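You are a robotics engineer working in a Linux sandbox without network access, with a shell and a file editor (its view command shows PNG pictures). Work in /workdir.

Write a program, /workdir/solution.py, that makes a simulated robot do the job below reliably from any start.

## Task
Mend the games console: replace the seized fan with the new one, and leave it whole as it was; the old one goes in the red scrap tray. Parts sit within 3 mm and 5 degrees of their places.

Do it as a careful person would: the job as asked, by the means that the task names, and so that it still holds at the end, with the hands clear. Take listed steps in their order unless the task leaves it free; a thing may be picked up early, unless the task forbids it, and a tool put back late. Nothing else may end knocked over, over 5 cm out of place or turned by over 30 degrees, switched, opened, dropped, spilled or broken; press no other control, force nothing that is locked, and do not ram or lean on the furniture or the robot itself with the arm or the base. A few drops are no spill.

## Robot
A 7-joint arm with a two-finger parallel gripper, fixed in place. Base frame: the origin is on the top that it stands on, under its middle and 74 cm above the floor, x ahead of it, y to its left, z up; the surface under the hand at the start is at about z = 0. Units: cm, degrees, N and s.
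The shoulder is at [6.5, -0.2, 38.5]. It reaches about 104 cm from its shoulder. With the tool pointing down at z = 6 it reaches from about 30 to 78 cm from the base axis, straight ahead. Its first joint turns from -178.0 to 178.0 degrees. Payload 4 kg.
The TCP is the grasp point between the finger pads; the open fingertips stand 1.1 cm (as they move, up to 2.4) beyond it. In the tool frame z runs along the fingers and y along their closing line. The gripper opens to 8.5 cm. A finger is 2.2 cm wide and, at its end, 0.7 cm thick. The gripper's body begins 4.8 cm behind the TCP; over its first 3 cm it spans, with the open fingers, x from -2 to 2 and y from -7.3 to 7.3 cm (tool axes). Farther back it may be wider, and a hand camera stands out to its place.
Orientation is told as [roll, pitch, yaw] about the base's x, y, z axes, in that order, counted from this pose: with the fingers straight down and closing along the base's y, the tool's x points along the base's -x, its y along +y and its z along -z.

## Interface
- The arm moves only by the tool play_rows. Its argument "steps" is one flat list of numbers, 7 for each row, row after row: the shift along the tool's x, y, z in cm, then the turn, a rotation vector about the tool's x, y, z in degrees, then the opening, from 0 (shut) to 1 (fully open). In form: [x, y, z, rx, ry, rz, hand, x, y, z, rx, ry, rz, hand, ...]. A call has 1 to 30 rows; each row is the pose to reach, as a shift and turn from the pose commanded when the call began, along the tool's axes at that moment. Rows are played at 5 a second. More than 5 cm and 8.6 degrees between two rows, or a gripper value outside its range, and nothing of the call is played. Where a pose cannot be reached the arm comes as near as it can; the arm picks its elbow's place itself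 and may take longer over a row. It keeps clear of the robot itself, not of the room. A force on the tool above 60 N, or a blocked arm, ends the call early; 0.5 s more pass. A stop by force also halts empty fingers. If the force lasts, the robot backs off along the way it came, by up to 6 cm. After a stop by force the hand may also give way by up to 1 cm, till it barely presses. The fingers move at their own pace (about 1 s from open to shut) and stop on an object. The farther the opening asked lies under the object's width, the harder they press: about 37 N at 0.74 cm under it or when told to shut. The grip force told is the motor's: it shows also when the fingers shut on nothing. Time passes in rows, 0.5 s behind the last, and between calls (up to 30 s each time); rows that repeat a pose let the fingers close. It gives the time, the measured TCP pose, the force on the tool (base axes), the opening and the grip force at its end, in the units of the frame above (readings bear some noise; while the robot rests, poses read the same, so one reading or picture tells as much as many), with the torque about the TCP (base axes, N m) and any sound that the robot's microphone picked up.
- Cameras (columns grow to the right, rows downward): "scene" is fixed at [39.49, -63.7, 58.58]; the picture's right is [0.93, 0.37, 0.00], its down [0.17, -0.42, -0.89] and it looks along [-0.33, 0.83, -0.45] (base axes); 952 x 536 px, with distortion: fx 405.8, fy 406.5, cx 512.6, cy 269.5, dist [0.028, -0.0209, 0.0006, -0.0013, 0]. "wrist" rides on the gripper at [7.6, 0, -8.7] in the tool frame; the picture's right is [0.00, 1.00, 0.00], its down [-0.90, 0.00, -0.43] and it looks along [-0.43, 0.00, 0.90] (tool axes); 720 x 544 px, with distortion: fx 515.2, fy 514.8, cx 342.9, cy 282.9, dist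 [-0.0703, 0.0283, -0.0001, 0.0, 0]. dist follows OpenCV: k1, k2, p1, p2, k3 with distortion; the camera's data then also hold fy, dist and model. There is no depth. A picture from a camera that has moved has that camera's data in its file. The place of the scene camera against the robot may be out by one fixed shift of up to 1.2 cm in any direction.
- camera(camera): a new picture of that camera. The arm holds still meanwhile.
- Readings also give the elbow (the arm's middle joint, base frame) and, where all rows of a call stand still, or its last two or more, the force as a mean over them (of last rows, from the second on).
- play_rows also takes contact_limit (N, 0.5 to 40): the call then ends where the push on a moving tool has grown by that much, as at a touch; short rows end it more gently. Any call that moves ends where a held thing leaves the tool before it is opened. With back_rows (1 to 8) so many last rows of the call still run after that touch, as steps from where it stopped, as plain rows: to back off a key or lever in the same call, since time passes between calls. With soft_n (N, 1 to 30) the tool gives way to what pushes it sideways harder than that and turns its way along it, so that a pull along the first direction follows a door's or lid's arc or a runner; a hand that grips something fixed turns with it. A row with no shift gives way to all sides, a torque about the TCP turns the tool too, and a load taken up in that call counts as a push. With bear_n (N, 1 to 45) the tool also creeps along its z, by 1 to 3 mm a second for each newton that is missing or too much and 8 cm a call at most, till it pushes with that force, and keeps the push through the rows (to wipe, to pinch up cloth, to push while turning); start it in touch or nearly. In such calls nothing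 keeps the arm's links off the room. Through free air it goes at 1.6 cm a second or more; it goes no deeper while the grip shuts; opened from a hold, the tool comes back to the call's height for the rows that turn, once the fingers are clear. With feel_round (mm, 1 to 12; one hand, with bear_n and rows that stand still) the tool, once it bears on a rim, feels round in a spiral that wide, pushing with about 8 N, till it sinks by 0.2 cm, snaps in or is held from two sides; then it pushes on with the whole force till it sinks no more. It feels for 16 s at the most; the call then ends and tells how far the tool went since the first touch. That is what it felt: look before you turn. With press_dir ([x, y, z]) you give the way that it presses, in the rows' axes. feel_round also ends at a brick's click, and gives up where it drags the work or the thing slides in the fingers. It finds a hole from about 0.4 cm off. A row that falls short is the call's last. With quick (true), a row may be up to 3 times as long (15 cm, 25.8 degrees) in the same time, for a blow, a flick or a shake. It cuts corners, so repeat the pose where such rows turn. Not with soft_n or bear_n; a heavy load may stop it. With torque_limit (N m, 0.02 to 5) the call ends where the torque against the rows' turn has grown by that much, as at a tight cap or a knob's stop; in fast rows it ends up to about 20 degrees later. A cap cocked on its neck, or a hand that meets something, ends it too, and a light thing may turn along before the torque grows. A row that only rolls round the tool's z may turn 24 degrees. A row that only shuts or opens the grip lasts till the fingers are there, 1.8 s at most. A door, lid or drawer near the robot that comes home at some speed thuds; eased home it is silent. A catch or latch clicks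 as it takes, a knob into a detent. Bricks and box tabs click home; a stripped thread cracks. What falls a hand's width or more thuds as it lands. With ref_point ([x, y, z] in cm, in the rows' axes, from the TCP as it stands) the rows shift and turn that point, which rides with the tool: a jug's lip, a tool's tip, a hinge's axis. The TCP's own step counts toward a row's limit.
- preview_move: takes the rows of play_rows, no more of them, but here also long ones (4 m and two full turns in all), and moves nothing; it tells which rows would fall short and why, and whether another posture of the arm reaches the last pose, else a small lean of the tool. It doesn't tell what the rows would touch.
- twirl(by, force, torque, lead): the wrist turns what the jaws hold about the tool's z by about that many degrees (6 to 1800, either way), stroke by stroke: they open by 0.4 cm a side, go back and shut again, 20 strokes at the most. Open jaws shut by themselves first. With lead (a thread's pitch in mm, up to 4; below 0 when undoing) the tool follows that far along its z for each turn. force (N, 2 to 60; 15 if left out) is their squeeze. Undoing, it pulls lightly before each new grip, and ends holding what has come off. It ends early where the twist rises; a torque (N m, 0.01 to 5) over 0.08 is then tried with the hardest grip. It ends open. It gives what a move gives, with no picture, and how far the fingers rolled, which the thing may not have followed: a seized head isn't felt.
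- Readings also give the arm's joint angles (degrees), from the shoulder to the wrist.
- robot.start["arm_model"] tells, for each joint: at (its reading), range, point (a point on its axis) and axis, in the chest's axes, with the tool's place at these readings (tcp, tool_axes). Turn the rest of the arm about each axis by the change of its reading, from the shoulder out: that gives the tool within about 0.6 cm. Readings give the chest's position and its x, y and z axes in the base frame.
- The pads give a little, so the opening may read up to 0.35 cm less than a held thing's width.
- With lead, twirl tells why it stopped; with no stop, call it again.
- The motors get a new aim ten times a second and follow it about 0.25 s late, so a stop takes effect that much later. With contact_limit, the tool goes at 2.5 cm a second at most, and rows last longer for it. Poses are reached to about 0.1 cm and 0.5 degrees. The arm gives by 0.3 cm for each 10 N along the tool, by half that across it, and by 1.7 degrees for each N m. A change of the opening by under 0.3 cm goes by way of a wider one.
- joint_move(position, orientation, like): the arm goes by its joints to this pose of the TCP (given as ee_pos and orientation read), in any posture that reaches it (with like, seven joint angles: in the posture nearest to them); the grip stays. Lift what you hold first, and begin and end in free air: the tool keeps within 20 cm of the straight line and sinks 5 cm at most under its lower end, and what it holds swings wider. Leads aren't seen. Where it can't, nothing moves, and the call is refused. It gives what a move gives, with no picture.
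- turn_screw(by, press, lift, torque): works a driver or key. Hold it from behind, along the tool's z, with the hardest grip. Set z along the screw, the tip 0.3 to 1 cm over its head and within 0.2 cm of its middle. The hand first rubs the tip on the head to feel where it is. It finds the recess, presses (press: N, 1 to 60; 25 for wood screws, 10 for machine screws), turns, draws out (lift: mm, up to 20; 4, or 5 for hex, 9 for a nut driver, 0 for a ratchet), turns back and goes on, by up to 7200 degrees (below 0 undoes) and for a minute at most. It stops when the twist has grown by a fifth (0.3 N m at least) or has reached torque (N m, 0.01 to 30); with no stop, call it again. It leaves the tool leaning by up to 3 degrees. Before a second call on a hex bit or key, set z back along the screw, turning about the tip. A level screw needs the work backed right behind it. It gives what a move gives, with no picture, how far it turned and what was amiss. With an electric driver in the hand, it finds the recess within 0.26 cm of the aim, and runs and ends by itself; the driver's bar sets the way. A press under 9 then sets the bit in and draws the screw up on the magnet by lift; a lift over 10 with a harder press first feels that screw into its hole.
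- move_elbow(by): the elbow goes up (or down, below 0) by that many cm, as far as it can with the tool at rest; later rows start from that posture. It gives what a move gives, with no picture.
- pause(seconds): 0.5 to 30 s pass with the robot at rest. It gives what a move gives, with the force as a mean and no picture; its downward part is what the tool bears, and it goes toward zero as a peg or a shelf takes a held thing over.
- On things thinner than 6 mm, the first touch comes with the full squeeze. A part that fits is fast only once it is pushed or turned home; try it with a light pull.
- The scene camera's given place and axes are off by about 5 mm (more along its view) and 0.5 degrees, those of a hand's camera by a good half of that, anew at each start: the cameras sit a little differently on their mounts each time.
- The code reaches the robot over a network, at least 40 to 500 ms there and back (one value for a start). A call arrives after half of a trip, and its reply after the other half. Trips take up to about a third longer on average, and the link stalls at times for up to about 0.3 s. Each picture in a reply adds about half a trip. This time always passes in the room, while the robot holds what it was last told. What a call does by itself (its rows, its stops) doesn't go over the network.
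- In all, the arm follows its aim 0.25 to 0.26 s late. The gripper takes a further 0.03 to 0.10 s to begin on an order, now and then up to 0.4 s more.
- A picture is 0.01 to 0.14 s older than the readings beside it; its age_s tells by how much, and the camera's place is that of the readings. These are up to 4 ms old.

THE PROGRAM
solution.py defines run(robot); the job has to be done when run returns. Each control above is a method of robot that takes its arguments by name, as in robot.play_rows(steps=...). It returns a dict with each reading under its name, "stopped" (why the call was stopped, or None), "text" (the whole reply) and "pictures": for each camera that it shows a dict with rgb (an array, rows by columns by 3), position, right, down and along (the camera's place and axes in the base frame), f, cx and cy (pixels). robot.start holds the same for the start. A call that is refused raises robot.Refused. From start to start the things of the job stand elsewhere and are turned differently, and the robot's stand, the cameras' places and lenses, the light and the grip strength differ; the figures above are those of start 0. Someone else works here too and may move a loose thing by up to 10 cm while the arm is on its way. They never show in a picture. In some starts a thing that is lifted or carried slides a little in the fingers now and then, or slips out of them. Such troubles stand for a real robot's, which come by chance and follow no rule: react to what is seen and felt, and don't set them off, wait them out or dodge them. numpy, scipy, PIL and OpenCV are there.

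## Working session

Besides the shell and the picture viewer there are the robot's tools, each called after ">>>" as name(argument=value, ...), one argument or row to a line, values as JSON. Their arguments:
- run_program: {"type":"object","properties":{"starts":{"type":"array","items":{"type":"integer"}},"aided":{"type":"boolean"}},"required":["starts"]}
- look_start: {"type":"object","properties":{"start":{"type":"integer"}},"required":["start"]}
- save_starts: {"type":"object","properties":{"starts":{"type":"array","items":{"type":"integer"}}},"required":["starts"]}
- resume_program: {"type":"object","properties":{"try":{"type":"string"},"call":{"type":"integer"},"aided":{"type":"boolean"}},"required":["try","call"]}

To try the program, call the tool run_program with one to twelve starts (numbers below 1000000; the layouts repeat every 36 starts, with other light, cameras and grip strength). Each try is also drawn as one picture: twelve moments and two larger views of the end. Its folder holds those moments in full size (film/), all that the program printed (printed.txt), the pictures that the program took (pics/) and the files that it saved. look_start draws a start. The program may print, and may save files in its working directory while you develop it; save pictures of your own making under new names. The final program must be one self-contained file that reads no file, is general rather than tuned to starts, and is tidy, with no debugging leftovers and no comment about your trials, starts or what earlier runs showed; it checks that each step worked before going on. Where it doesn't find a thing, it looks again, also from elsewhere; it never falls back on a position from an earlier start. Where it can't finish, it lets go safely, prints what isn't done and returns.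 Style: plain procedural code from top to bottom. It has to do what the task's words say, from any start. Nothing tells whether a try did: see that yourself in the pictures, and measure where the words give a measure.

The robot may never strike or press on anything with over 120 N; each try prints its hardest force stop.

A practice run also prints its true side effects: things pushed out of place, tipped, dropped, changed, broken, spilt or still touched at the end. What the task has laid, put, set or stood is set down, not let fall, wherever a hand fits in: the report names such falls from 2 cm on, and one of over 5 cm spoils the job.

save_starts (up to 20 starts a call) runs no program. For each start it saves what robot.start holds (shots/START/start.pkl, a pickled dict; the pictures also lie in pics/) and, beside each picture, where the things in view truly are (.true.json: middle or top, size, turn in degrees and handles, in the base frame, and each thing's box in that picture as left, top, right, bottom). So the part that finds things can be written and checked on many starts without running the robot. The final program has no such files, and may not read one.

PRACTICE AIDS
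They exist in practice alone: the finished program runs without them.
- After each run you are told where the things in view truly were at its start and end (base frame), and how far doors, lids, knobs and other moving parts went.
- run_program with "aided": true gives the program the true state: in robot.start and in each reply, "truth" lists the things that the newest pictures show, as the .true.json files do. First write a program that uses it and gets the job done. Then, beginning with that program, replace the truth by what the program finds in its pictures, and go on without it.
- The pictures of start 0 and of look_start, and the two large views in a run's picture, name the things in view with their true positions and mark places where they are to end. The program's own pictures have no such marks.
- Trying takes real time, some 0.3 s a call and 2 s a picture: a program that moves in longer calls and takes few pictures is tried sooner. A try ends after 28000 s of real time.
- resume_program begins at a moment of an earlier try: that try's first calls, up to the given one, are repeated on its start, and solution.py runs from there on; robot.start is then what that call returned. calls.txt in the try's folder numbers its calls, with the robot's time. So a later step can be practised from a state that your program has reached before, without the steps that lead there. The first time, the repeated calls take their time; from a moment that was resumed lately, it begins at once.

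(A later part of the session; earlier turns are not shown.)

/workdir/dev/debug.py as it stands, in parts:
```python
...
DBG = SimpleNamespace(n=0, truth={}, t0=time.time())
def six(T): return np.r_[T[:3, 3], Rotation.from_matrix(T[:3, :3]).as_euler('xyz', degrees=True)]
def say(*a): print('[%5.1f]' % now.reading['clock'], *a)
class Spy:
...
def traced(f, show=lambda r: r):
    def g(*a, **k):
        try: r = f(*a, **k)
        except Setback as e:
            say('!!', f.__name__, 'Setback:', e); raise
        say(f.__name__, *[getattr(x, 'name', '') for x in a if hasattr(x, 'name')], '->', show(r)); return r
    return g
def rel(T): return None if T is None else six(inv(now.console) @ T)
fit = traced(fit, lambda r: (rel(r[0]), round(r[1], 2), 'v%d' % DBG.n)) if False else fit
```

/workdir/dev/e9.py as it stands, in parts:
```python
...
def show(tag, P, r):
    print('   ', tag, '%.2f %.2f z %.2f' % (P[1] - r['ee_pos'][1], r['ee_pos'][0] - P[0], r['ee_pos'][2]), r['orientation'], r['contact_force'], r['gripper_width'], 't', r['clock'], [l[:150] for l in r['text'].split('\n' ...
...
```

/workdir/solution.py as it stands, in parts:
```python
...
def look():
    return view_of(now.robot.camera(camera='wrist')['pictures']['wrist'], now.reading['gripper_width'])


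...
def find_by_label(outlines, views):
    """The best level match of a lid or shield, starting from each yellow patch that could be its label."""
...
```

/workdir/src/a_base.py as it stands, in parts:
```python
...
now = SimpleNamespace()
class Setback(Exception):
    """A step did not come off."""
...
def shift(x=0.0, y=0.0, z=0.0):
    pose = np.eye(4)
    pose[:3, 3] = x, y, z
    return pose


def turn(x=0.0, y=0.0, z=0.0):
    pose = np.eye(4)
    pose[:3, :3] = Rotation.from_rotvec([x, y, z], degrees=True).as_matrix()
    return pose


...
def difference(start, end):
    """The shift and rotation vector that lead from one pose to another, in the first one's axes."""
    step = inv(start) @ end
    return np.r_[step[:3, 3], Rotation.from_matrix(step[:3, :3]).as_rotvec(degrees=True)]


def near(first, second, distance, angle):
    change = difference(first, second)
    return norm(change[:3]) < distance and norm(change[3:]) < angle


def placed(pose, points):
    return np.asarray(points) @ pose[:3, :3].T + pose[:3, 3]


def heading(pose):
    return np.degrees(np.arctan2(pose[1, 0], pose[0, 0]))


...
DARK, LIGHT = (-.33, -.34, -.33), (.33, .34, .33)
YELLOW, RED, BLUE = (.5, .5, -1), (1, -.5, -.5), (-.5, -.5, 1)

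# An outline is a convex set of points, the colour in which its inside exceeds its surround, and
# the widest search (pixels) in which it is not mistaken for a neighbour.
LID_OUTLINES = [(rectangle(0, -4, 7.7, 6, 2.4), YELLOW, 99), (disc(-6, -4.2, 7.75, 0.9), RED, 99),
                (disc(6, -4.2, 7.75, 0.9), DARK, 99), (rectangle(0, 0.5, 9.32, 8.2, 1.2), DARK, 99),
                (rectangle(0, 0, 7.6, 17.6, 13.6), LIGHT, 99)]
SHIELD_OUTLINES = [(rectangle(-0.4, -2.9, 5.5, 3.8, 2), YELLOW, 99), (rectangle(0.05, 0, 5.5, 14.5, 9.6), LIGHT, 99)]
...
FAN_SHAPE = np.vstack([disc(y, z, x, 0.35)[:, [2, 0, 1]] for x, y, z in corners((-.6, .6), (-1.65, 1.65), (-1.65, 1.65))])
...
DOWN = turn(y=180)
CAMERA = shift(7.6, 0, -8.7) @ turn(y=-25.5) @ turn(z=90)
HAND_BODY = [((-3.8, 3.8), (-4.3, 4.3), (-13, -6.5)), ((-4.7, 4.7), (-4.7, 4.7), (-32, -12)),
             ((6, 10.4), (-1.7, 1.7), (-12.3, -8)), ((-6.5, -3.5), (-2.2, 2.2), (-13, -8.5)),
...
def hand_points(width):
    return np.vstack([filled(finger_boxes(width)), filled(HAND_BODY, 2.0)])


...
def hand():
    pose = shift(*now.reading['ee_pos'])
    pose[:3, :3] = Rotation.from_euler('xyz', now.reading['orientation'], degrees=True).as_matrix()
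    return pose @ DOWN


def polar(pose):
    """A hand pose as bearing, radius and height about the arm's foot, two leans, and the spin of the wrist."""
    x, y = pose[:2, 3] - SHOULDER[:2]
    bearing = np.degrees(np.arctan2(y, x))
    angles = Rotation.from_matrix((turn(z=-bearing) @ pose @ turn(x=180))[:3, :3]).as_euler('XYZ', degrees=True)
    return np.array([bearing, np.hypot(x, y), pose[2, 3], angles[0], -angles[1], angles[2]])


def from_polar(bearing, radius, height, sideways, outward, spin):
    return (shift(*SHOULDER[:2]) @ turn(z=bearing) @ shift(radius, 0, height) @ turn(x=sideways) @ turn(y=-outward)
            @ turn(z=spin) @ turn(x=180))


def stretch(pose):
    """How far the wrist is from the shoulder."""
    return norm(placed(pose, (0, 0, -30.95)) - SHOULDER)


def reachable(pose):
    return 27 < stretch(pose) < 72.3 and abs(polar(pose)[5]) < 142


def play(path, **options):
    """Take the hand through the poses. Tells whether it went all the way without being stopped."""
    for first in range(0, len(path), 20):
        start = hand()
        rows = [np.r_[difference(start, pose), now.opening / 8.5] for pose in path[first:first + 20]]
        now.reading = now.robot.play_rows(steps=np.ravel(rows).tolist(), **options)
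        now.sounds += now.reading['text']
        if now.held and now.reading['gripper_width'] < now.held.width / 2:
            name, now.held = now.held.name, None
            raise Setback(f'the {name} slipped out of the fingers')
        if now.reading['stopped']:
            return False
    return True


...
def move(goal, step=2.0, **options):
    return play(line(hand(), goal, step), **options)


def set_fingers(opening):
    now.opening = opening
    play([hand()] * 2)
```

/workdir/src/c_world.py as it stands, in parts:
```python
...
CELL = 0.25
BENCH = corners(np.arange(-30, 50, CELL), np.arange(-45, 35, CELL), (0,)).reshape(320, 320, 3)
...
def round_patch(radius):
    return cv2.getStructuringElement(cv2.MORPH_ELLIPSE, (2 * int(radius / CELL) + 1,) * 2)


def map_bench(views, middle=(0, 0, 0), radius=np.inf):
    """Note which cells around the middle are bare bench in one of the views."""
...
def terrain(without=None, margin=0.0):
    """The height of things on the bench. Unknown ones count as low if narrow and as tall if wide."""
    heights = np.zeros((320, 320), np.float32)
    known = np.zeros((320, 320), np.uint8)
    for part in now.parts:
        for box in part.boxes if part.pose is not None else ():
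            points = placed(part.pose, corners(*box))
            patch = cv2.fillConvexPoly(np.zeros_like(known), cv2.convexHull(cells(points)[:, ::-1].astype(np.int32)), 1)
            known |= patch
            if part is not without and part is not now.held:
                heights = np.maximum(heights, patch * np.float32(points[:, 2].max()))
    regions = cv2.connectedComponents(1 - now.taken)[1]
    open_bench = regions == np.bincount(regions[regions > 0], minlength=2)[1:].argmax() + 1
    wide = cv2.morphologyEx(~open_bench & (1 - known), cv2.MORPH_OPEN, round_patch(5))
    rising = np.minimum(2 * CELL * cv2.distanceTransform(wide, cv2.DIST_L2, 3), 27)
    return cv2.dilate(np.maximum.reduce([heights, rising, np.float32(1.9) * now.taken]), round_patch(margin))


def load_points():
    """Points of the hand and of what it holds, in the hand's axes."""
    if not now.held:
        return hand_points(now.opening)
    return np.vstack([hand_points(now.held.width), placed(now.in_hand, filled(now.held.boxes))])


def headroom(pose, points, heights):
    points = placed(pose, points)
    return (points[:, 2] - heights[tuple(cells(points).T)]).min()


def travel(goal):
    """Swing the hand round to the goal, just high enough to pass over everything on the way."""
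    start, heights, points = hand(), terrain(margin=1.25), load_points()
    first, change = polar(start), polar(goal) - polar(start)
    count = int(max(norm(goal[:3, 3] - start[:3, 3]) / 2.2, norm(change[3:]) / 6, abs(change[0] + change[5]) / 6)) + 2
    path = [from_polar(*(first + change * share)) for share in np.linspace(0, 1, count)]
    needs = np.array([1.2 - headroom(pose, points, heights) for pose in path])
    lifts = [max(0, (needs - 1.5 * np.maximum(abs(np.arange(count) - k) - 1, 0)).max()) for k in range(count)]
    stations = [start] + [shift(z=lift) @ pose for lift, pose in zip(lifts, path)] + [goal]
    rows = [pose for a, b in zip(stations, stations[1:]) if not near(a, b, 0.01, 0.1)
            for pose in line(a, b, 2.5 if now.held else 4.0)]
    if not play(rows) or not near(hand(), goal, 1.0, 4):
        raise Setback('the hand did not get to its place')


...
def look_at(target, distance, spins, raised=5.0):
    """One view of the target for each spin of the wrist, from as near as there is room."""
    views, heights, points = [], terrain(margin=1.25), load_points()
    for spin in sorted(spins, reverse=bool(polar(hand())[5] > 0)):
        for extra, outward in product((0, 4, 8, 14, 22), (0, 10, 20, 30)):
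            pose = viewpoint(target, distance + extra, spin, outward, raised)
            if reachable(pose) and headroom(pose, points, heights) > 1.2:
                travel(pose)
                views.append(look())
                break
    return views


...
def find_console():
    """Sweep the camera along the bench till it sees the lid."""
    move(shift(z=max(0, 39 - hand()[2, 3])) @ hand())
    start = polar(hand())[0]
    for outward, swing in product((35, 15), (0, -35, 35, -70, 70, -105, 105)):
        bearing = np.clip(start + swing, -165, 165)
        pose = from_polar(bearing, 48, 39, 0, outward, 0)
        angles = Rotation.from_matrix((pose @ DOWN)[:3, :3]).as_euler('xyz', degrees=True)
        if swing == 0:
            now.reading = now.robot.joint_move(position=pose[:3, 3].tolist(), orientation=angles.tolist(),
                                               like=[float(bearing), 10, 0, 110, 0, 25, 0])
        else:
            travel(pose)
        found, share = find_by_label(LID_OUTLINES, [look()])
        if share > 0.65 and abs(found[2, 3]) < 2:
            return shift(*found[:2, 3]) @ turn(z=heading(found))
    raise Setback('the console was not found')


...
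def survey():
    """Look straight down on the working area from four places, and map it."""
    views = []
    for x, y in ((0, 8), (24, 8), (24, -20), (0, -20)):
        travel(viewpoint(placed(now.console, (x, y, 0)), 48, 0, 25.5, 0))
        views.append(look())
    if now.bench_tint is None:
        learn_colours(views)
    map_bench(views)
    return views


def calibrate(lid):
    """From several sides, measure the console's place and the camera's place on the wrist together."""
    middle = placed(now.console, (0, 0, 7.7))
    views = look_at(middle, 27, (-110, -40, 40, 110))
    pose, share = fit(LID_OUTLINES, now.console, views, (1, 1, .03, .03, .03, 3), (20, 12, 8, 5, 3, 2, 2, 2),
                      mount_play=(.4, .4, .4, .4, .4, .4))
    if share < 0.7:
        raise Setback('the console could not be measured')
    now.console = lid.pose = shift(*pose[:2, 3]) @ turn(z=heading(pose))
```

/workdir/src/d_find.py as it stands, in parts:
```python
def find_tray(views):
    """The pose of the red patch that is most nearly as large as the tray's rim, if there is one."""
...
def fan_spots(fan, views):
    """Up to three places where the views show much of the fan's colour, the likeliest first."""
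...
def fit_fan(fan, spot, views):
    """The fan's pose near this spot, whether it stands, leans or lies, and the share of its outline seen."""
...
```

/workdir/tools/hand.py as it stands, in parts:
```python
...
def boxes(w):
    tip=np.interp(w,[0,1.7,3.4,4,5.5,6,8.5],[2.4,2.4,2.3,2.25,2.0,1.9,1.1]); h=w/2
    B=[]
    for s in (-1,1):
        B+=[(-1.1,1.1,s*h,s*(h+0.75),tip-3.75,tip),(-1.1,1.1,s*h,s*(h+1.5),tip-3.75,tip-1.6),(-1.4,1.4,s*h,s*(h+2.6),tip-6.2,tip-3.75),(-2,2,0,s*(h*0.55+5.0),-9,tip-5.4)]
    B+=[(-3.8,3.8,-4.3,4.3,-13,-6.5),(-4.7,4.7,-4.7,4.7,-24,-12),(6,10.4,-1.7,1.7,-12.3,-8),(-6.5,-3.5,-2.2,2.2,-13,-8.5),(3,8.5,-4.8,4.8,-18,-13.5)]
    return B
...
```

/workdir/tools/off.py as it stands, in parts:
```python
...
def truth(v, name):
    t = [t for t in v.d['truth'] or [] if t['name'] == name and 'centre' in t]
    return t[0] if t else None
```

View /workdir/view/m.png

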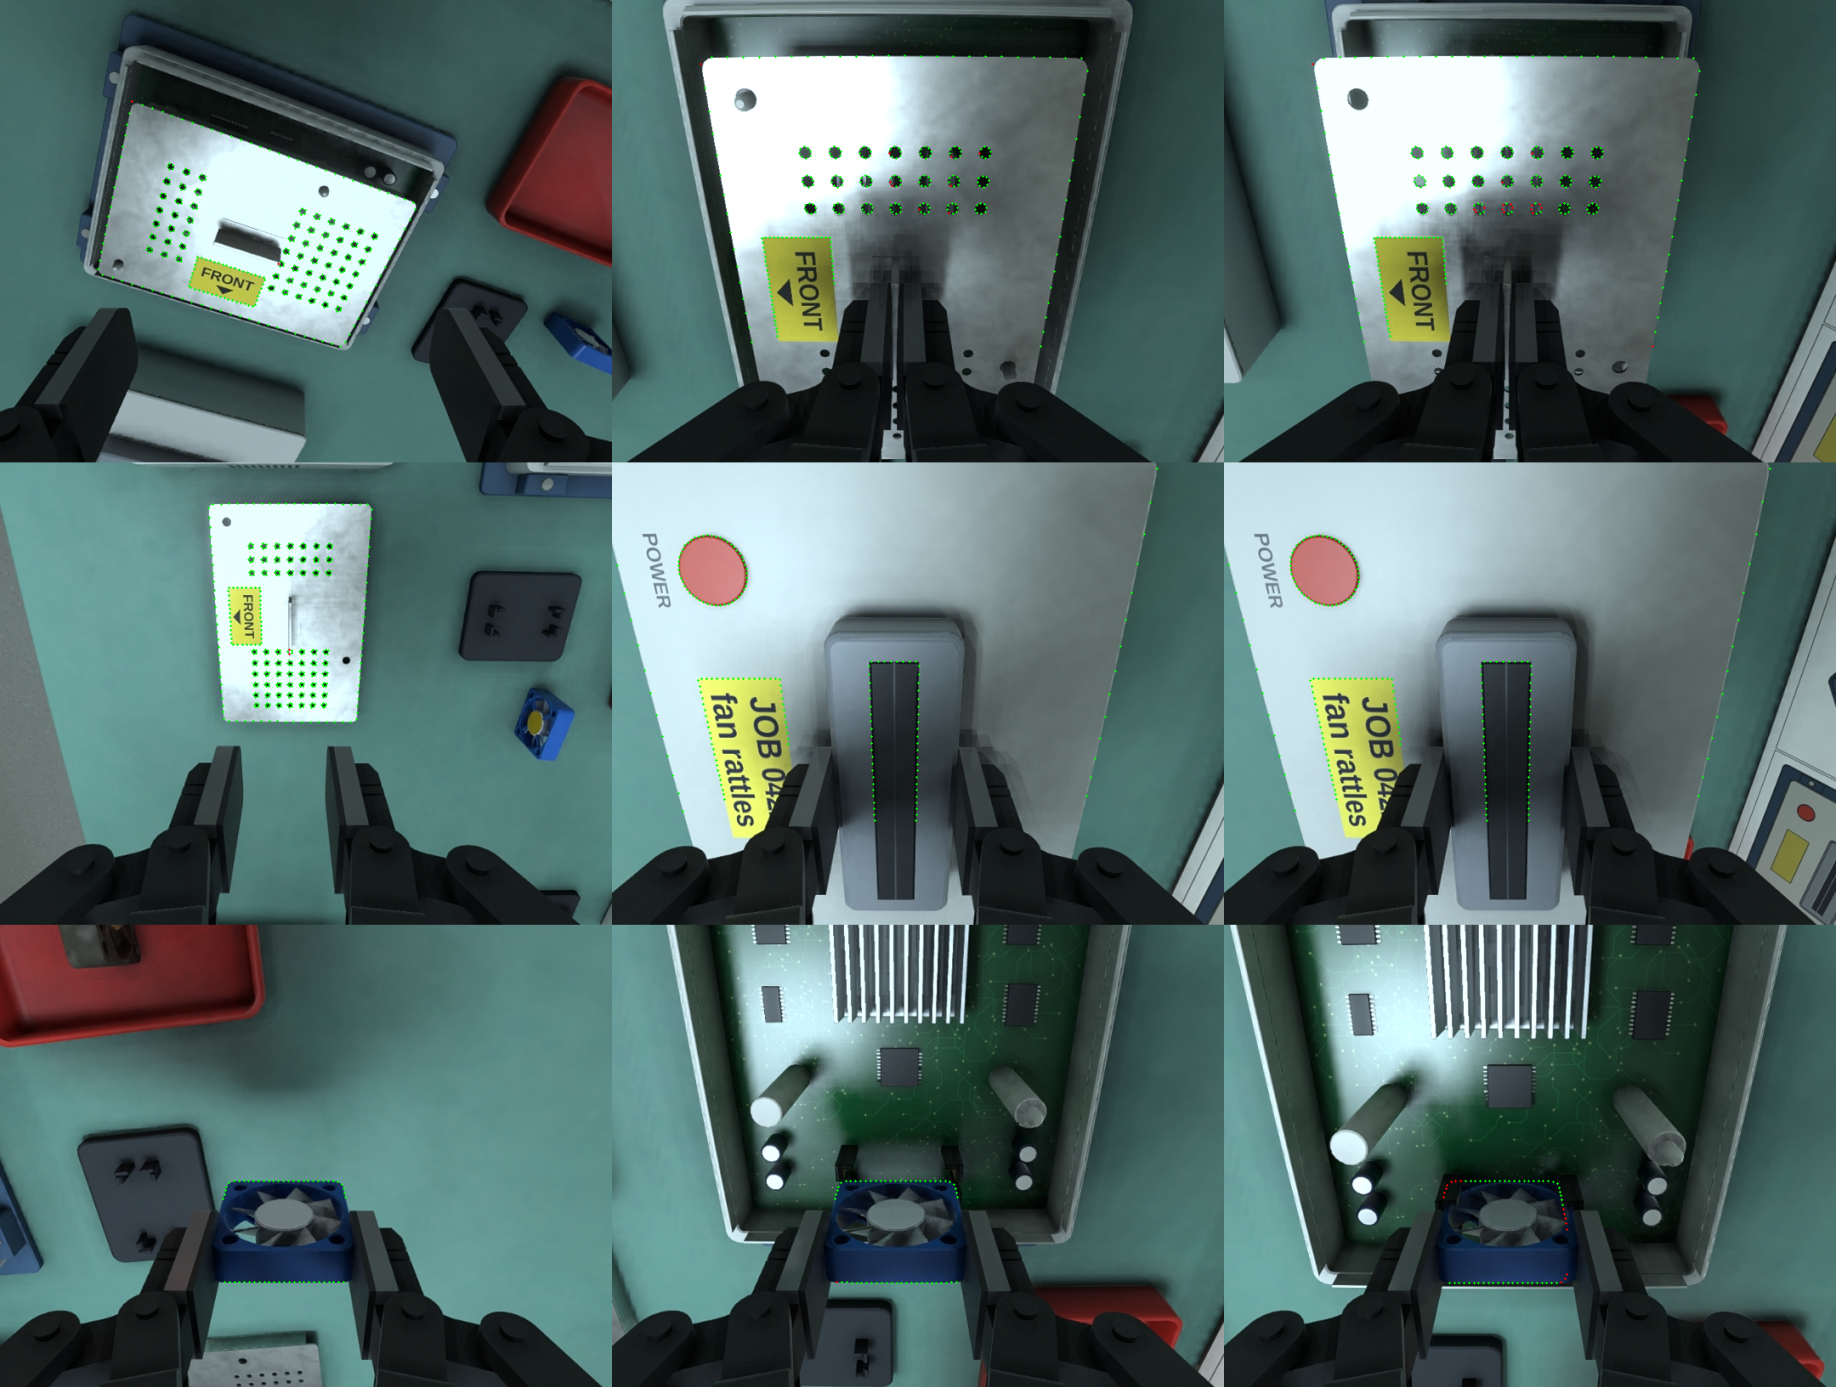

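```bash
cd /workdir; python - <<'E'
s=open('src/a_base.py').read()
s=s.replace("""        if now.held and now.reading['gripper_width'] < now.held.width / 2:
            name, now.held = now.held.name, None
            raise Setback(f'the {name} slipped out of the fingers')
""","""        if now.held:
            now.held.pose = hand() @ now.in_hand
            if now.reading['gripper_width'] < now.width / 2 or 'left the' in str(now.reading['stopped']):
                lost, now.held = now.held, None
                lost.sure = False
                raise Setback(f'the {lost.name} slipped out of the fingers')
""")
open('src/a_base.py','w').write(s)
s=open('src/c_world.py').read()
s=s.replace("""    known = np.zeros((320, 320), np.uint8)
    for part in now.parts:
        for box in part.boxes if part.pose is not None else ():
""","""    known, low = np.zeros_like(now.taken), now.taken.copy()
    for part in now.parts:
        for box in part.boxes if part.pose is not None and part is not now.held else ():
""").replace("""            if part is not without and part is not now.held:
                heights""","""            if part is without:
                low &= 1 - cv2.dilate(patch, round_patch(0.5))
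            else:
                heights""").replace("np.float32(1.9) * now.taken]","np.float32(1.9) * low]")
s=s.replace("hand_points(now.held.width)","hand_points(now.width)")
s=s.replace("""    first, change = polar(start), polar(goal) - polar(start)
""","""    first = polar(start)
    first[5] += 360 * round((now.reading['joint angles'][6] - first[5]) / 360)
    change = polar(goal) - first
""")
s=s.replace("""    views, heights, points = [], terrain(margin=1.25), load_points()
""","""    now.opening = 0 if now.held else 8.5
    views, heights, points = [], terrain(margin=1.25), load_points()
""")
a=s.index("        bearing = np.clip(start + swing"); b=s.index("        found, share = find_by_label")
s=s[:a]+"""        travel(from_polar(np.clip(start + swing, -165, 165), 48, 39, 0, outward, 0))
        now.reading = now.robot.move_elbow(by=20)
"""+s[b:]
s=s.replace("""    views = []
    for x, y in ((0, 8)""","""    views, now.opening = [], 0 if now.held else 8.5
    for x, y in ((0, 8)""")
s=s.replace("""def calibrate(lid):""","""def calibrate():""").replace("now.console = lid.pose = shift","now.console = shift")
open('src/c_world.py','w').write(s)
E
cat >> src/d_find.py <<'E'

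def search(part):
    """Find a part anew: first round the place where it was last, then from above the whole bench."""
    last, part.pose = part.pose, None
    for wide in (False, True) if last is not None else (True,):
        if wide:
            views = survey()
        else:
            views = look_at((*last[:2, 3], 3), 36, (-50, 50))
            map_bench(views, last[:3, 3], 14)
        if examine(part, views):
            return
    part.pose = last
    raise Setback(f'the {part.name} was not found')


def examine(part, views):
    """Look closely wherever the views seem to show the part. Tells whether it was found."""
    if part.grip is FAN_GRIP:
        for spot in fan_spots(part, views):
            if examine_fan(part, spot):
                return True
        return False
    pose, share = find_by_label(part.outlines, views)
    if share > 0.4:
        views = look_at((pose @ part.grip)[:3, 3], 28, (-70, 0, 70))
        pose, share = fit(part.outlines, pose, views, (2, 2, 2, 10, 10, 5), WIDE_SEARCH)
    if share > 0.6:
        part.pose, part.sure = pose, True
    return share > 0.6


def examine_fan(fan, spot):
    views = look_at(spot, 20, (-100, 0, 100))
    pose, share = fit_fan(fan, spot, views) if len(views) > 1 else (None, 0)
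    if share > 0.5:
        fan.pose, fan.sure = pose, True
        map_bench(views, spot, 7)
    return share > 0.5


def confirm(part, play=(0.5, 0.5, 0.15, 1, 1, 4)):
    """Check with a new picture that the part is where it is thought to be, and refine its pose."""
    pose, share = fit(part.outlines, part.pose, [look()], play, WIDE_SEARCH)
    part.sure = share > 0.5 and near(pose, part.pose, 1.2, 12)
    if not part.sure:
        raise Setback(f'the {part.name} is not where it was')
    part.pose = pose

E
cat > src/e_handle.py <<'E'

# ---------------------------------------------------------------- taking and putting

def back_off():
    move(hand() @ shift(z=-4))


def let_go():
    now.held = None
    set_fingers(now.width + 1.6)
    back_off()


def take(part, grip, width, by_eye=True):
    """Grip the part. The grip is the hand's pose in the part's axes, and width what the fingers then span."""
    now.opening = width + 1.6
    travel(part.pose @ grip @ shift(z=-4))
    if by_eye:
        confirm(part)
    move(part.pose @ grip @ shift(z=-2.2))
    for back, step in ((0.8, 0.5), (0, 0.4)):
        if not move(part.pose @ grip @ shift(z=-back), step, contact_limit=4):
            part.sure = False
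            back_off()
            raise Setback(f'the fingers met something beside the {part.name}')
    if by_eye and part.grip is not FAN_GRIP:
        confirm(part)
        part.home = part.pose if part.home is None else part.home
    set_fingers(0)
    now.width = width
    if not max(width - 0.5, 0.1) < now.reading['gripper_width'] < width + 0.35:
        part.sure = False
        let_go()
        raise Setback(f'the fingers missed the {part.name}')
    now.held, now.in_hand, now.grip = part, inv(hand()) @ part.pose, grip


def check_hold():
    """See how the part sits in the fingers now: it may have slid or swung between the pads."""
    part, view = now.held, look()
    axes = inv(now.in_hand)
    outlines = [(placed(now.in_hand, points), *rest) for points, *rest in part.outlines]
    pose, share = fit(outlines, hand(), [view], (0.5, 0.1, 0.5, 1, 5, 1), (8, 5, 3, 2, 2))
    if share < 0.75:
        slid = [fit(outlines, hand() @ shift(x, 0, z + 1.5) @ turn(y=swing) @ shift(z=-1.5), [view],
                    (0.5, 0.1, 0.5, 1, 5, 1), WIDE_SEARCH) for x, z, swing in product((-0.6, 0, 0.6), (0, 0.7), (-10, 0, 10))]
        pose, share = max([(pose, share + 0.1)] + slid, key=lambda result: result[1])
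    if share > 0.5:
        part.pose = pose @ inv(axes)
        now.in_hand = inv(hand()) @ part.pose
    return share > 0.5


def hand_for(goal, above=0.0):
    """The hand pose that holds the part so far above the goal."""
    return shift(z=above) @ goal @ inv(now.in_hand)


def height_over(goal):
    return (now.held.pose - goal)[2, 3]


def set_down(goal):
    """Lower the held part till it rests at the goal, and let it go."""
    part = now.held
    travel(hand_for(goal, 2.5))
    check_hold()
    move(hand_for(goal, 2.0))
    if move(hand_for(goal, 0.7), 0.5, contact_limit=3):
        move(hand_for(goal, -0.8), 0.25, contact_limit=2)
    if height_over(goal) > 0.7:
        now.taken[norm(placed(now.console, BENCH)[..., :2] - goal[:2, 3], axis=2) < 5] = 1
        move(hand_for(goal, 4))
        raise Setback(f'something is in the way of the {part.name}')
    part.pose = goal
    let_go()


def press(force, rows, **options):
    play([hand()] * rows, bear_n=force, press_dir=(-hand()[2, :3]).tolist(), **options)


def insert(entry):
    """Line the held part up by eye over its home, which it enters from the given height, and lower it in."""
    part, home = now.held, now.held.home
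    travel(hand_for(home, entry + 1.5))
    for x, y in ((0, 0), (0, 0), (0.12, 0), (-0.12, 0), (0, 0.12), (0, -0.12), (0.2, 0.2), (-0.2, -0.2)):
        goal = home @ shift(x, y)
        for above in (1.1, 0.7, 0.35):
            if not check_hold():
                raise Setback(f'the {part.name} cannot be made out in the fingers')
            move(hand_for(goal, entry + above), 0.5)
        if move(hand_for(goal, entry - 0.4), 0.25, contact_limit=3):
            move(hand_for(goal, -0.5), 0.3, contact_limit=3)
        if height_over(home) > 0.2:
            press(6, 10, soft_n=1)
        if height_over(home) < 0.3:
            return
        move(shift(z=entry + 1.5 - height_over(home)) @ hand(), 0.7)
    raise Setback(f'the {part.name} does not go into its place')


def check_home(part):
    pose, share = fit(part.outlines, part.home, [look()], (0.3, 0.3, 0.3, 2, 2, 2), (5, 3, 2, 2))
    part.sure = share > 0.5 and near(pose, part.home, 0.3, 3)
    if not part.sure:
        raise Setback(f'the {part.name} does not sit in its place')
    part.pose = part.home


def free_spots(length, width, room, towards):
    """Level poses where a rectangle has that much bare bench round it, the nearest to a point first."""
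    heights, points = terrain(), placed(now.console, BENCH)
    if now.new_fan.pose is not None and now.held is not now.new_fan and length > 4:
        heights[norm(points[..., :2] - now.new_fan.pose[:2, 3], axis=2) < 5.5] = 4
    gaps = CELL * cv2.distanceTransform(np.pad(np.uint8(heights[1:-1, 1:-1] == 0), 1), cv2.DIST_L2, 5)
    gaps = cv2.erode(gaps, np.ones((int(length / CELL), int(width / CELL)), np.uint8))
    spots = points[::8, ::8][gaps[::8, ::8] >= room]
    return [shift(*spot) @ turn(z=heading(now.console)) for spot in spots[norm(spots - towards, axis=1).argsort()]]


def usable(goal, points, heights):
    """Whether the hand reaches the goal and has room there and on its last stretch."""
    return all(reachable(pose) and headroom(pose, points, heights) > 0.1 for pose in (goal, goal @ shift(z=-4)))


# ---------------------------------------------------------------- getting hold of a fan

def fan_grips(fan, kinds):
    """The grips of these kinds that the fan allows where it is, each with the fan's axes turned to suit it."""
    heights, found = terrain(fan, 0.25), []
    for kind, quarter, flip in product(kinds, (0, 90, 180, 270), (0, 180)):
        grip, width = FAN_GRIPS[kind]
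        pose = fan.pose @ turn(x=quarter) @ turn(z=flip)
        goal = pose @ grip
        if goal[2, 2] < -0.7 and (kind == 'across' or not flip or kind != 'final') and not (kind == 'final' and flip):
            if usable(goal, hand_points(width + 1.6), heights) and not any(near(goal, bad, 1, 20) for bad in now.blocked):
                found.append((kind, pose))
    return sorted(found, key=lambda item: (kinds.index(item[0]), abs(polar(item[1] @ FAN_GRIPS[item[0]][0])[5])))


def take_fan(fan, kind, pose):
    fan.pose = pose
    take(fan, *FAN_GRIPS[kind])


def resting(spot, grip):
    """The fan's pose when it lies at the spot (if gripped flat from above) or else stands there."""
    return spot @ (shift(z=0.6) @ turn(y=-90) if grip is FAN_GRIPS['flat'][0] else shift(z=2))


def staging_place(fan, grip, width):
    """A place with room all round where the fan can be left side-on to the arm, for a new grip."""
    heights, points = terrain(fan, 1.0), hand_points(width + 1.6)
    for room in (8, 5):
        for spot in free_spots(1, 1, room, fan.pose[:3, 3]):
            bearing, radius = polar(spot @ DOWN)[:2]
            for side in (90, -90) if 42 < radius < 62 else ():
                goal = resting(shift(*spot[:3, 3]) @ turn(z=bearing + side), grip)
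                if usable(goal @ grip, points, heights):
                    return goal
    raise Setback('there is no room to turn the fan')


def restage(fan):
    """Move the fan one step nearer to standing free where the hand can take it the right way round."""
    if not now.held:
        lying = abs(fan.pose[2, 0]) > 0.7
        options = fan_grips(fan, ('slanted', 'flat') if lying else ('upright', 'across'))
        if not options:
            fan.sure = False
            raise Setback(f'there is no room to grip the {fan.name}')
        take_fan(fan, *options[0])
    goal = staging_place(fan, now.grip, now.width)
    set_down(goal)
    fan.sure = False
    if not examine_fan(fan, goal[:3, 3]):
        search(fan)

E
cat > src/f_job.py <<'E'

# ---------------------------------------------------------------- the steps of the job

def fetch(part):
    if not now.held:
        if not part.sure:
            search(part)
        take(part, part.grip, part.width)


def park(part):
    """Lift the lid or the shield off and set it down on free bench."""
    (left, right), (front, back), (foot, _) = part.boxes[0]
    fetch(part)
    for room in (3, 1.5):
        for spot in free_spots(right - left, back - front, room, now.console[:3, 3]):
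            if stretch(hand_for(spot, 5 - foot)) < 71 and polar(spot @ DOWN)[1] > 36:
                return set_down(spot @ shift(z=-foot))
    raise Setback(f'there is no room for the {part.name}')


def stand_up(fan):
    for _ in range(4):
        if not now.held and not fan.sure:
            search(fan)
        if not now.held and abs(fan.pose[2, 0]) < 0.7:
            return
        restage(fan)
    raise Setback(f'the {fan.name} does not stand')


def locate_tray(tray):
    for distance in (34, 50):
        pose = find_tray(look_at(tray.pose[:3, 3], distance, (0,), 15))
        if pose is not None:
            break
    else:
        pose = find_tray(survey())
    if pose is None:
        raise Setback('the tray was not found')
    tray.pose = pose


def in_tray(fan, tray):
    x, y, z = (inv(tray.pose) @ fan.pose)[:3, 3]
    return abs(x) < 4.6 and abs(y) < 3.6 and z < 2.9


def scrap(fan, tray):
    """Lift the seized fan out and set it down in the tray."""
    if not now.held:
        if fan.pose is fan.home:
            take(fan, FAN_GRIP, 4.0, by_eye=False)
        else:
            search(fan)
            locate_tray(tray)
            if in_tray(fan, tray):
                return
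            options = fan_grips(fan, ('upright', 'flat', 'across'))
            if not options:
                raise Setback(f'there is no room to grip the {fan.name}')
            take_fan(fan, *options[0])
    locate_tray(tray)
    goals = [resting(tray.pose @ shift(z=0.4) @ turn(z=yaw), now.grip) for yaw in (90, 270)]
    set_down(min(goals, key=lambda goal: abs(polar(goal @ now.grip)[5])))
    locate_tray(tray)
    if not in_tray(fan, tray):
        raise Setback(f'the {fan.name} is not in the tray')


def fit_new_fan(fan):
    """Take the new fan with its sticker away from the camera, and seat it with the sticker to the vent."""
    for _ in range(5):
        if now.held and now.grip is FAN_GRIP:
            break
        if not now.held and not fan.sure:
            search(fan)
        options = [] if now.held else fan_grips(fan, ('final',))
        if options:
            take_fan(fan, *options[0])
        else:
            restage(fan)
    else:
        raise Setback(f'the {fan.name} could not be gripped the right way round')
    insert(1.95)
    let_go()
    check_home(fan)


def fit_shield(shield):
    fetch(shield)
    insert(0.8)
    let_go()
    check_home(shield)


def fit_lid(lid):
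    fetch(lid)
    now.sounds = ''
    insert(0.8)
    for force in (12, 16, 22):
        if 'snap' not in now.sounds:
            press(force, 8, soft_n=2)
    if 'snap' not in now.sounds:
        raise Setback('the lid does not snap home')
    let_go()
    check_home(lid)


def prepare(lid, shield, old_fan, new_fan, tray):
    """Find and measure everything before anything is opened."""
    now.console = lid.pose = find_console()
    views = survey()
    tray.pose = find_tray(views)
    if tray.pose is None:
        raise Setback('the tray was not found')
    calibrate()
    map_bench(views)
    lid.pose = shield.pose = now.parts[0].pose = now.console
    old_fan.pose = old_fan.home = new_fan.home = now.console @ shift(6.2, 0, 3.4)
    if not examine(new_fan, views):
        search(new_fan)


def persist(step, *parts):
    """Carry out a step, beginning it anew after a setback."""
    for tries_left in range(5, -1, -1):
        try:
            return step(*parts)
        except Setback as setback:
            if not tries_left:
                raise
            print('Trying again:', setback)


def new_part(name, boxes, outlines=None, grip=None, width=None):
    return SimpleNamespace(name=name, boxes=boxes, outlines=outlines, grip=grip, width=width, pose=None, home=None, sure=True)


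def run(robot):
    case = new_part('case', [((-8.8, 8.8), (-6.8, 6.8), (0, 4)), ((-6.7, 3.1), (-4.3, 4.3), (0, 6.3))])
    lid = new_part('lid', [((-8.8, 8.8), (-6.8, 6.8), (3.2, 7.8)), ((-4.7, 4.7), (-1.2, 2.2), (7.7, 9.3))],
                   LID_OUTLINES, shift(0, 0.5, 8.0) @ turn(y=8) @ DOWN @ shift(z=-2.3), 3.4)
    shield = new_part('shield', [((-7.3, 7.3), (-4.8, 4.8), (4.6, 5.6)), ((-1.6, 1.6), (-0.1, 0.1), (5.5, 7.2))],
                      SHIELD_OUTLINES, shift(0, 0, 5.85) @ turn(y=8) @ DOWN @ shift(z=-2.4), 0.2)
    old_fan = new_part('seized fan', [((-0.6, 0.6), (-2, 2), (-2, 2))], [(FAN_SHAPE, DARK, 99)], FAN_GRIP)
    new_fan = new_part('new fan', [((-0.6, 0.6), (-2, 2), (-2, 2))], [(FAN_SHAPE, BLUE, 99)], FAN_GRIP)
    tray = new_part('tray', [((-5.5, 5.5), (-4.5, 4.5), (0, 2.5))])
    vars(now).update(robot=robot, reading=robot.start, opening=8.5, held=None, sounds='', blocked=[], mount=np.eye(4),
                     white=np.float32([200, 200, 200]), bench_tint=None, console=np.eye(4), new_fan=new_fan,
                     taken=np.ones((320, 320), np.uint8), parts=[case, lid, shield, old_fan, new_fan, tray])
    steps = [('find the console, the tray and the new fan', prepare, lid, shield, old_fan, new_fan, tray),
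             ('stand the new fan up', stand_up, new_fan),
             ('take the lid off', park, lid),
             ('take the shield off', park, shield),
             ('put the seized fan in the tray', scrap, old_fan, tray),
             ('seat the new fan', fit_new_fan, new_fan),
             ('put the shield back', fit_shield, shield),
             ('put the lid back', fit_lid, lid)]
    try:
        while steps:
            persist(*steps[0][1:])
            steps.pop(0)
        print('The console is mended and closed; the seized fan is in the tray.')
    except (Setback, robot.Refused) as trouble:
        print(f'Stopped: {trouble}. Not done:', '; '.join(step[0] for step in steps))
    move(shift(z=max(0, 24 - hand()[2, 3])) @ hand())
E
python - <<'E'
s=open('/workdir/src/a_base.py').read()
s=s.replace("""HAND_BODY = [""","""FAN_GRIP = shift(z=2.7) @ DOWN
FAN_GRIPS = {'final': (FAN_GRIP, 4.0), 'upright': (FAN_GRIP.copy(), 4.0), 'across': (turn(z=90) @ FAN_GRIP, 1.2),
             'slanted': (turn(y=55) @ shift(z=2.55) @ DOWN, 4.0), 'flat': (turn(y=90) @ shift(z=1.95) @ DOWN, 4.0)}
HAND_BODY = [""")
s=s.replace("""# An outline is""","""WIDE_SEARCH = (24, 16, 10, 7, 4, 3, 2, 2)

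# An outline is""")
open('/workdir/src/a_base.py','w').write(s)
s=open('/workdir/src/e_handle.py').read()
s=s.replace("if goal[2, 2] < -0.7 and (kind == 'across' or not flip or kind != 'final') and not (kind == 'final' and flip):","if goal[2, 2] < -0.7 and not (kind == 'final' and flip):")
open('/workdir/src/e_handle.py','w').write(s)
s=open('/workdir/dev/debug.py').read()
s=s[:s.index('fit = traced(fit')]
s+='''
_fit = fit
def fit(*a, **k):
    r = _fit(*a, **k); DBG.last = r[1]; return r
def tr(name):
    t = DBG.truth.get({'lid': 'console lid', 'shield': 'steel shield'}.get(name, name)); return t and (t['centre'], t['yaw'], t['tilt'])
def partinfo(p): return '%s share %.2f v%d' % (rel(p.pose), DBG.last, DBG.n)
def wrap(name, show):
    f = globals()[name]
    def g(*a, **k):
        try: r = f(*a, **k)
        except Setback as e:
            say('!!', name, e, 'share %.2f v%d' % (getattr(DBG, 'last', 0), DBG.n)); raise
        say(name, *[x.name for x in a if hasattr(x, 'name')], '->', show(r, *a)); return r
    globals()[name] = g
wrap('calibrate', lambda r: (six(now.console), difference(np.eye(4), now.mount), round(DBG.last, 2)))
wrap('confirm', lambda r, p, *a: partinfo(p))
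wrap('check_home', lambda r, p: partinfo(p))
wrap('examine_fan', lambda r, p, s: (r, partinfo(p), tr(p.name)))
wrap('search', lambda r, p: (partinfo(p), tr(p.name)))
wrap('check_hold', lambda r: '%s %s slide %s' % (r, partinfo(now.held), difference(now.grip, inv(now.in_hand))))
wrap('take', lambda r, p, *a: (difference(now.grip, inv(now.in_hand)), now.reading['gripper_width']))
wrap('set_down', lambda r, g: rel(g))
wrap('insert', lambda r, e: difference(now.held.home, now.held.pose))
wrap('press', lambda r, *a: (a, height_over(now.held.home)))
wrap('locate_tray', lambda r, t: rel(t.pose))
wrap('take_fan', lambda r, f, k, p: k)
_run = run
def run(robot):
    import io, contextlib
    log = open('log.txt', 'w')
    try:
        with contextlib.redirect_stdout(log): _run(Spy(robot))
    finally:
        log.close()
        L = open('log.txt').read().split('\\n')
        print('\\n'.join([l[:160] for l in L if l.startswith(('Trying', 'Stopped', 'The console')) or ' press ' in l and '(6,' in l][-12:]), '| real %.0f s, %d views' % (time.time() - DBG.t0, DBG.n))
'''
open('/workdir/dev/debug.py','w').write(s)
E
cat > build.sh <<'E'
#!/bin/sh
cd /workdir; if [ "$1" = final ]; then cat src/[a-f]_*.py > solution.py; else cat src/[a-f]_*.py dev/debug.py $1 > solution.py; fi; python -m py_compile solution.py && python -c "import solution" && wc -l solution.py; rm -rf __pycache__
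E
chmod +x build.sh; ./build.sh
```

```text
1006 solution.py
```

>>> run_program(
  starts=[1],
  aided=true,
)

```text
start 1: the program ran to its end; ended at 204 s after 132 calls; force stops 0; side effects: none; picture: runs/021_start1/film.png
truly, at the start (base frame, cm): new fan middle [26.0, 43.3, 2.0], turned 174.0 degrees; console lid middle [27.3, 68.0, 6.3], turned -90.0 degrees; red scrap tray top [36.3, 49.0, 0.4], turned -90.0 degrees; fan holder middle [23.3, 50.5, 0.9], turned -90.0 degrees
truly, at the end (base frame, cm): console lid middle [27.3, 68.0, 6.3], turned -90.0 degrees; seized fan middle [36.5, 49.0, 2.4], turned 180.0 degrees; red scrap tray top [36.3, 49.0, 0.4], turned -90.0 degrees; fan holder middle [23.3, 50.5, 0.9], turned -90.0 degrees; red scrap tray middle [36.3, 49.0, 1.3], turned -90.0 degrees; leaflet middle [55.1, 67.1, 13.3], turned -93.0 degrees
[147.9] press -> ((6, 10), np.float64(-0.12185679735747446))
The console is mended and closed; the seized fan is in the tray. | real 180 s, 38 views
```

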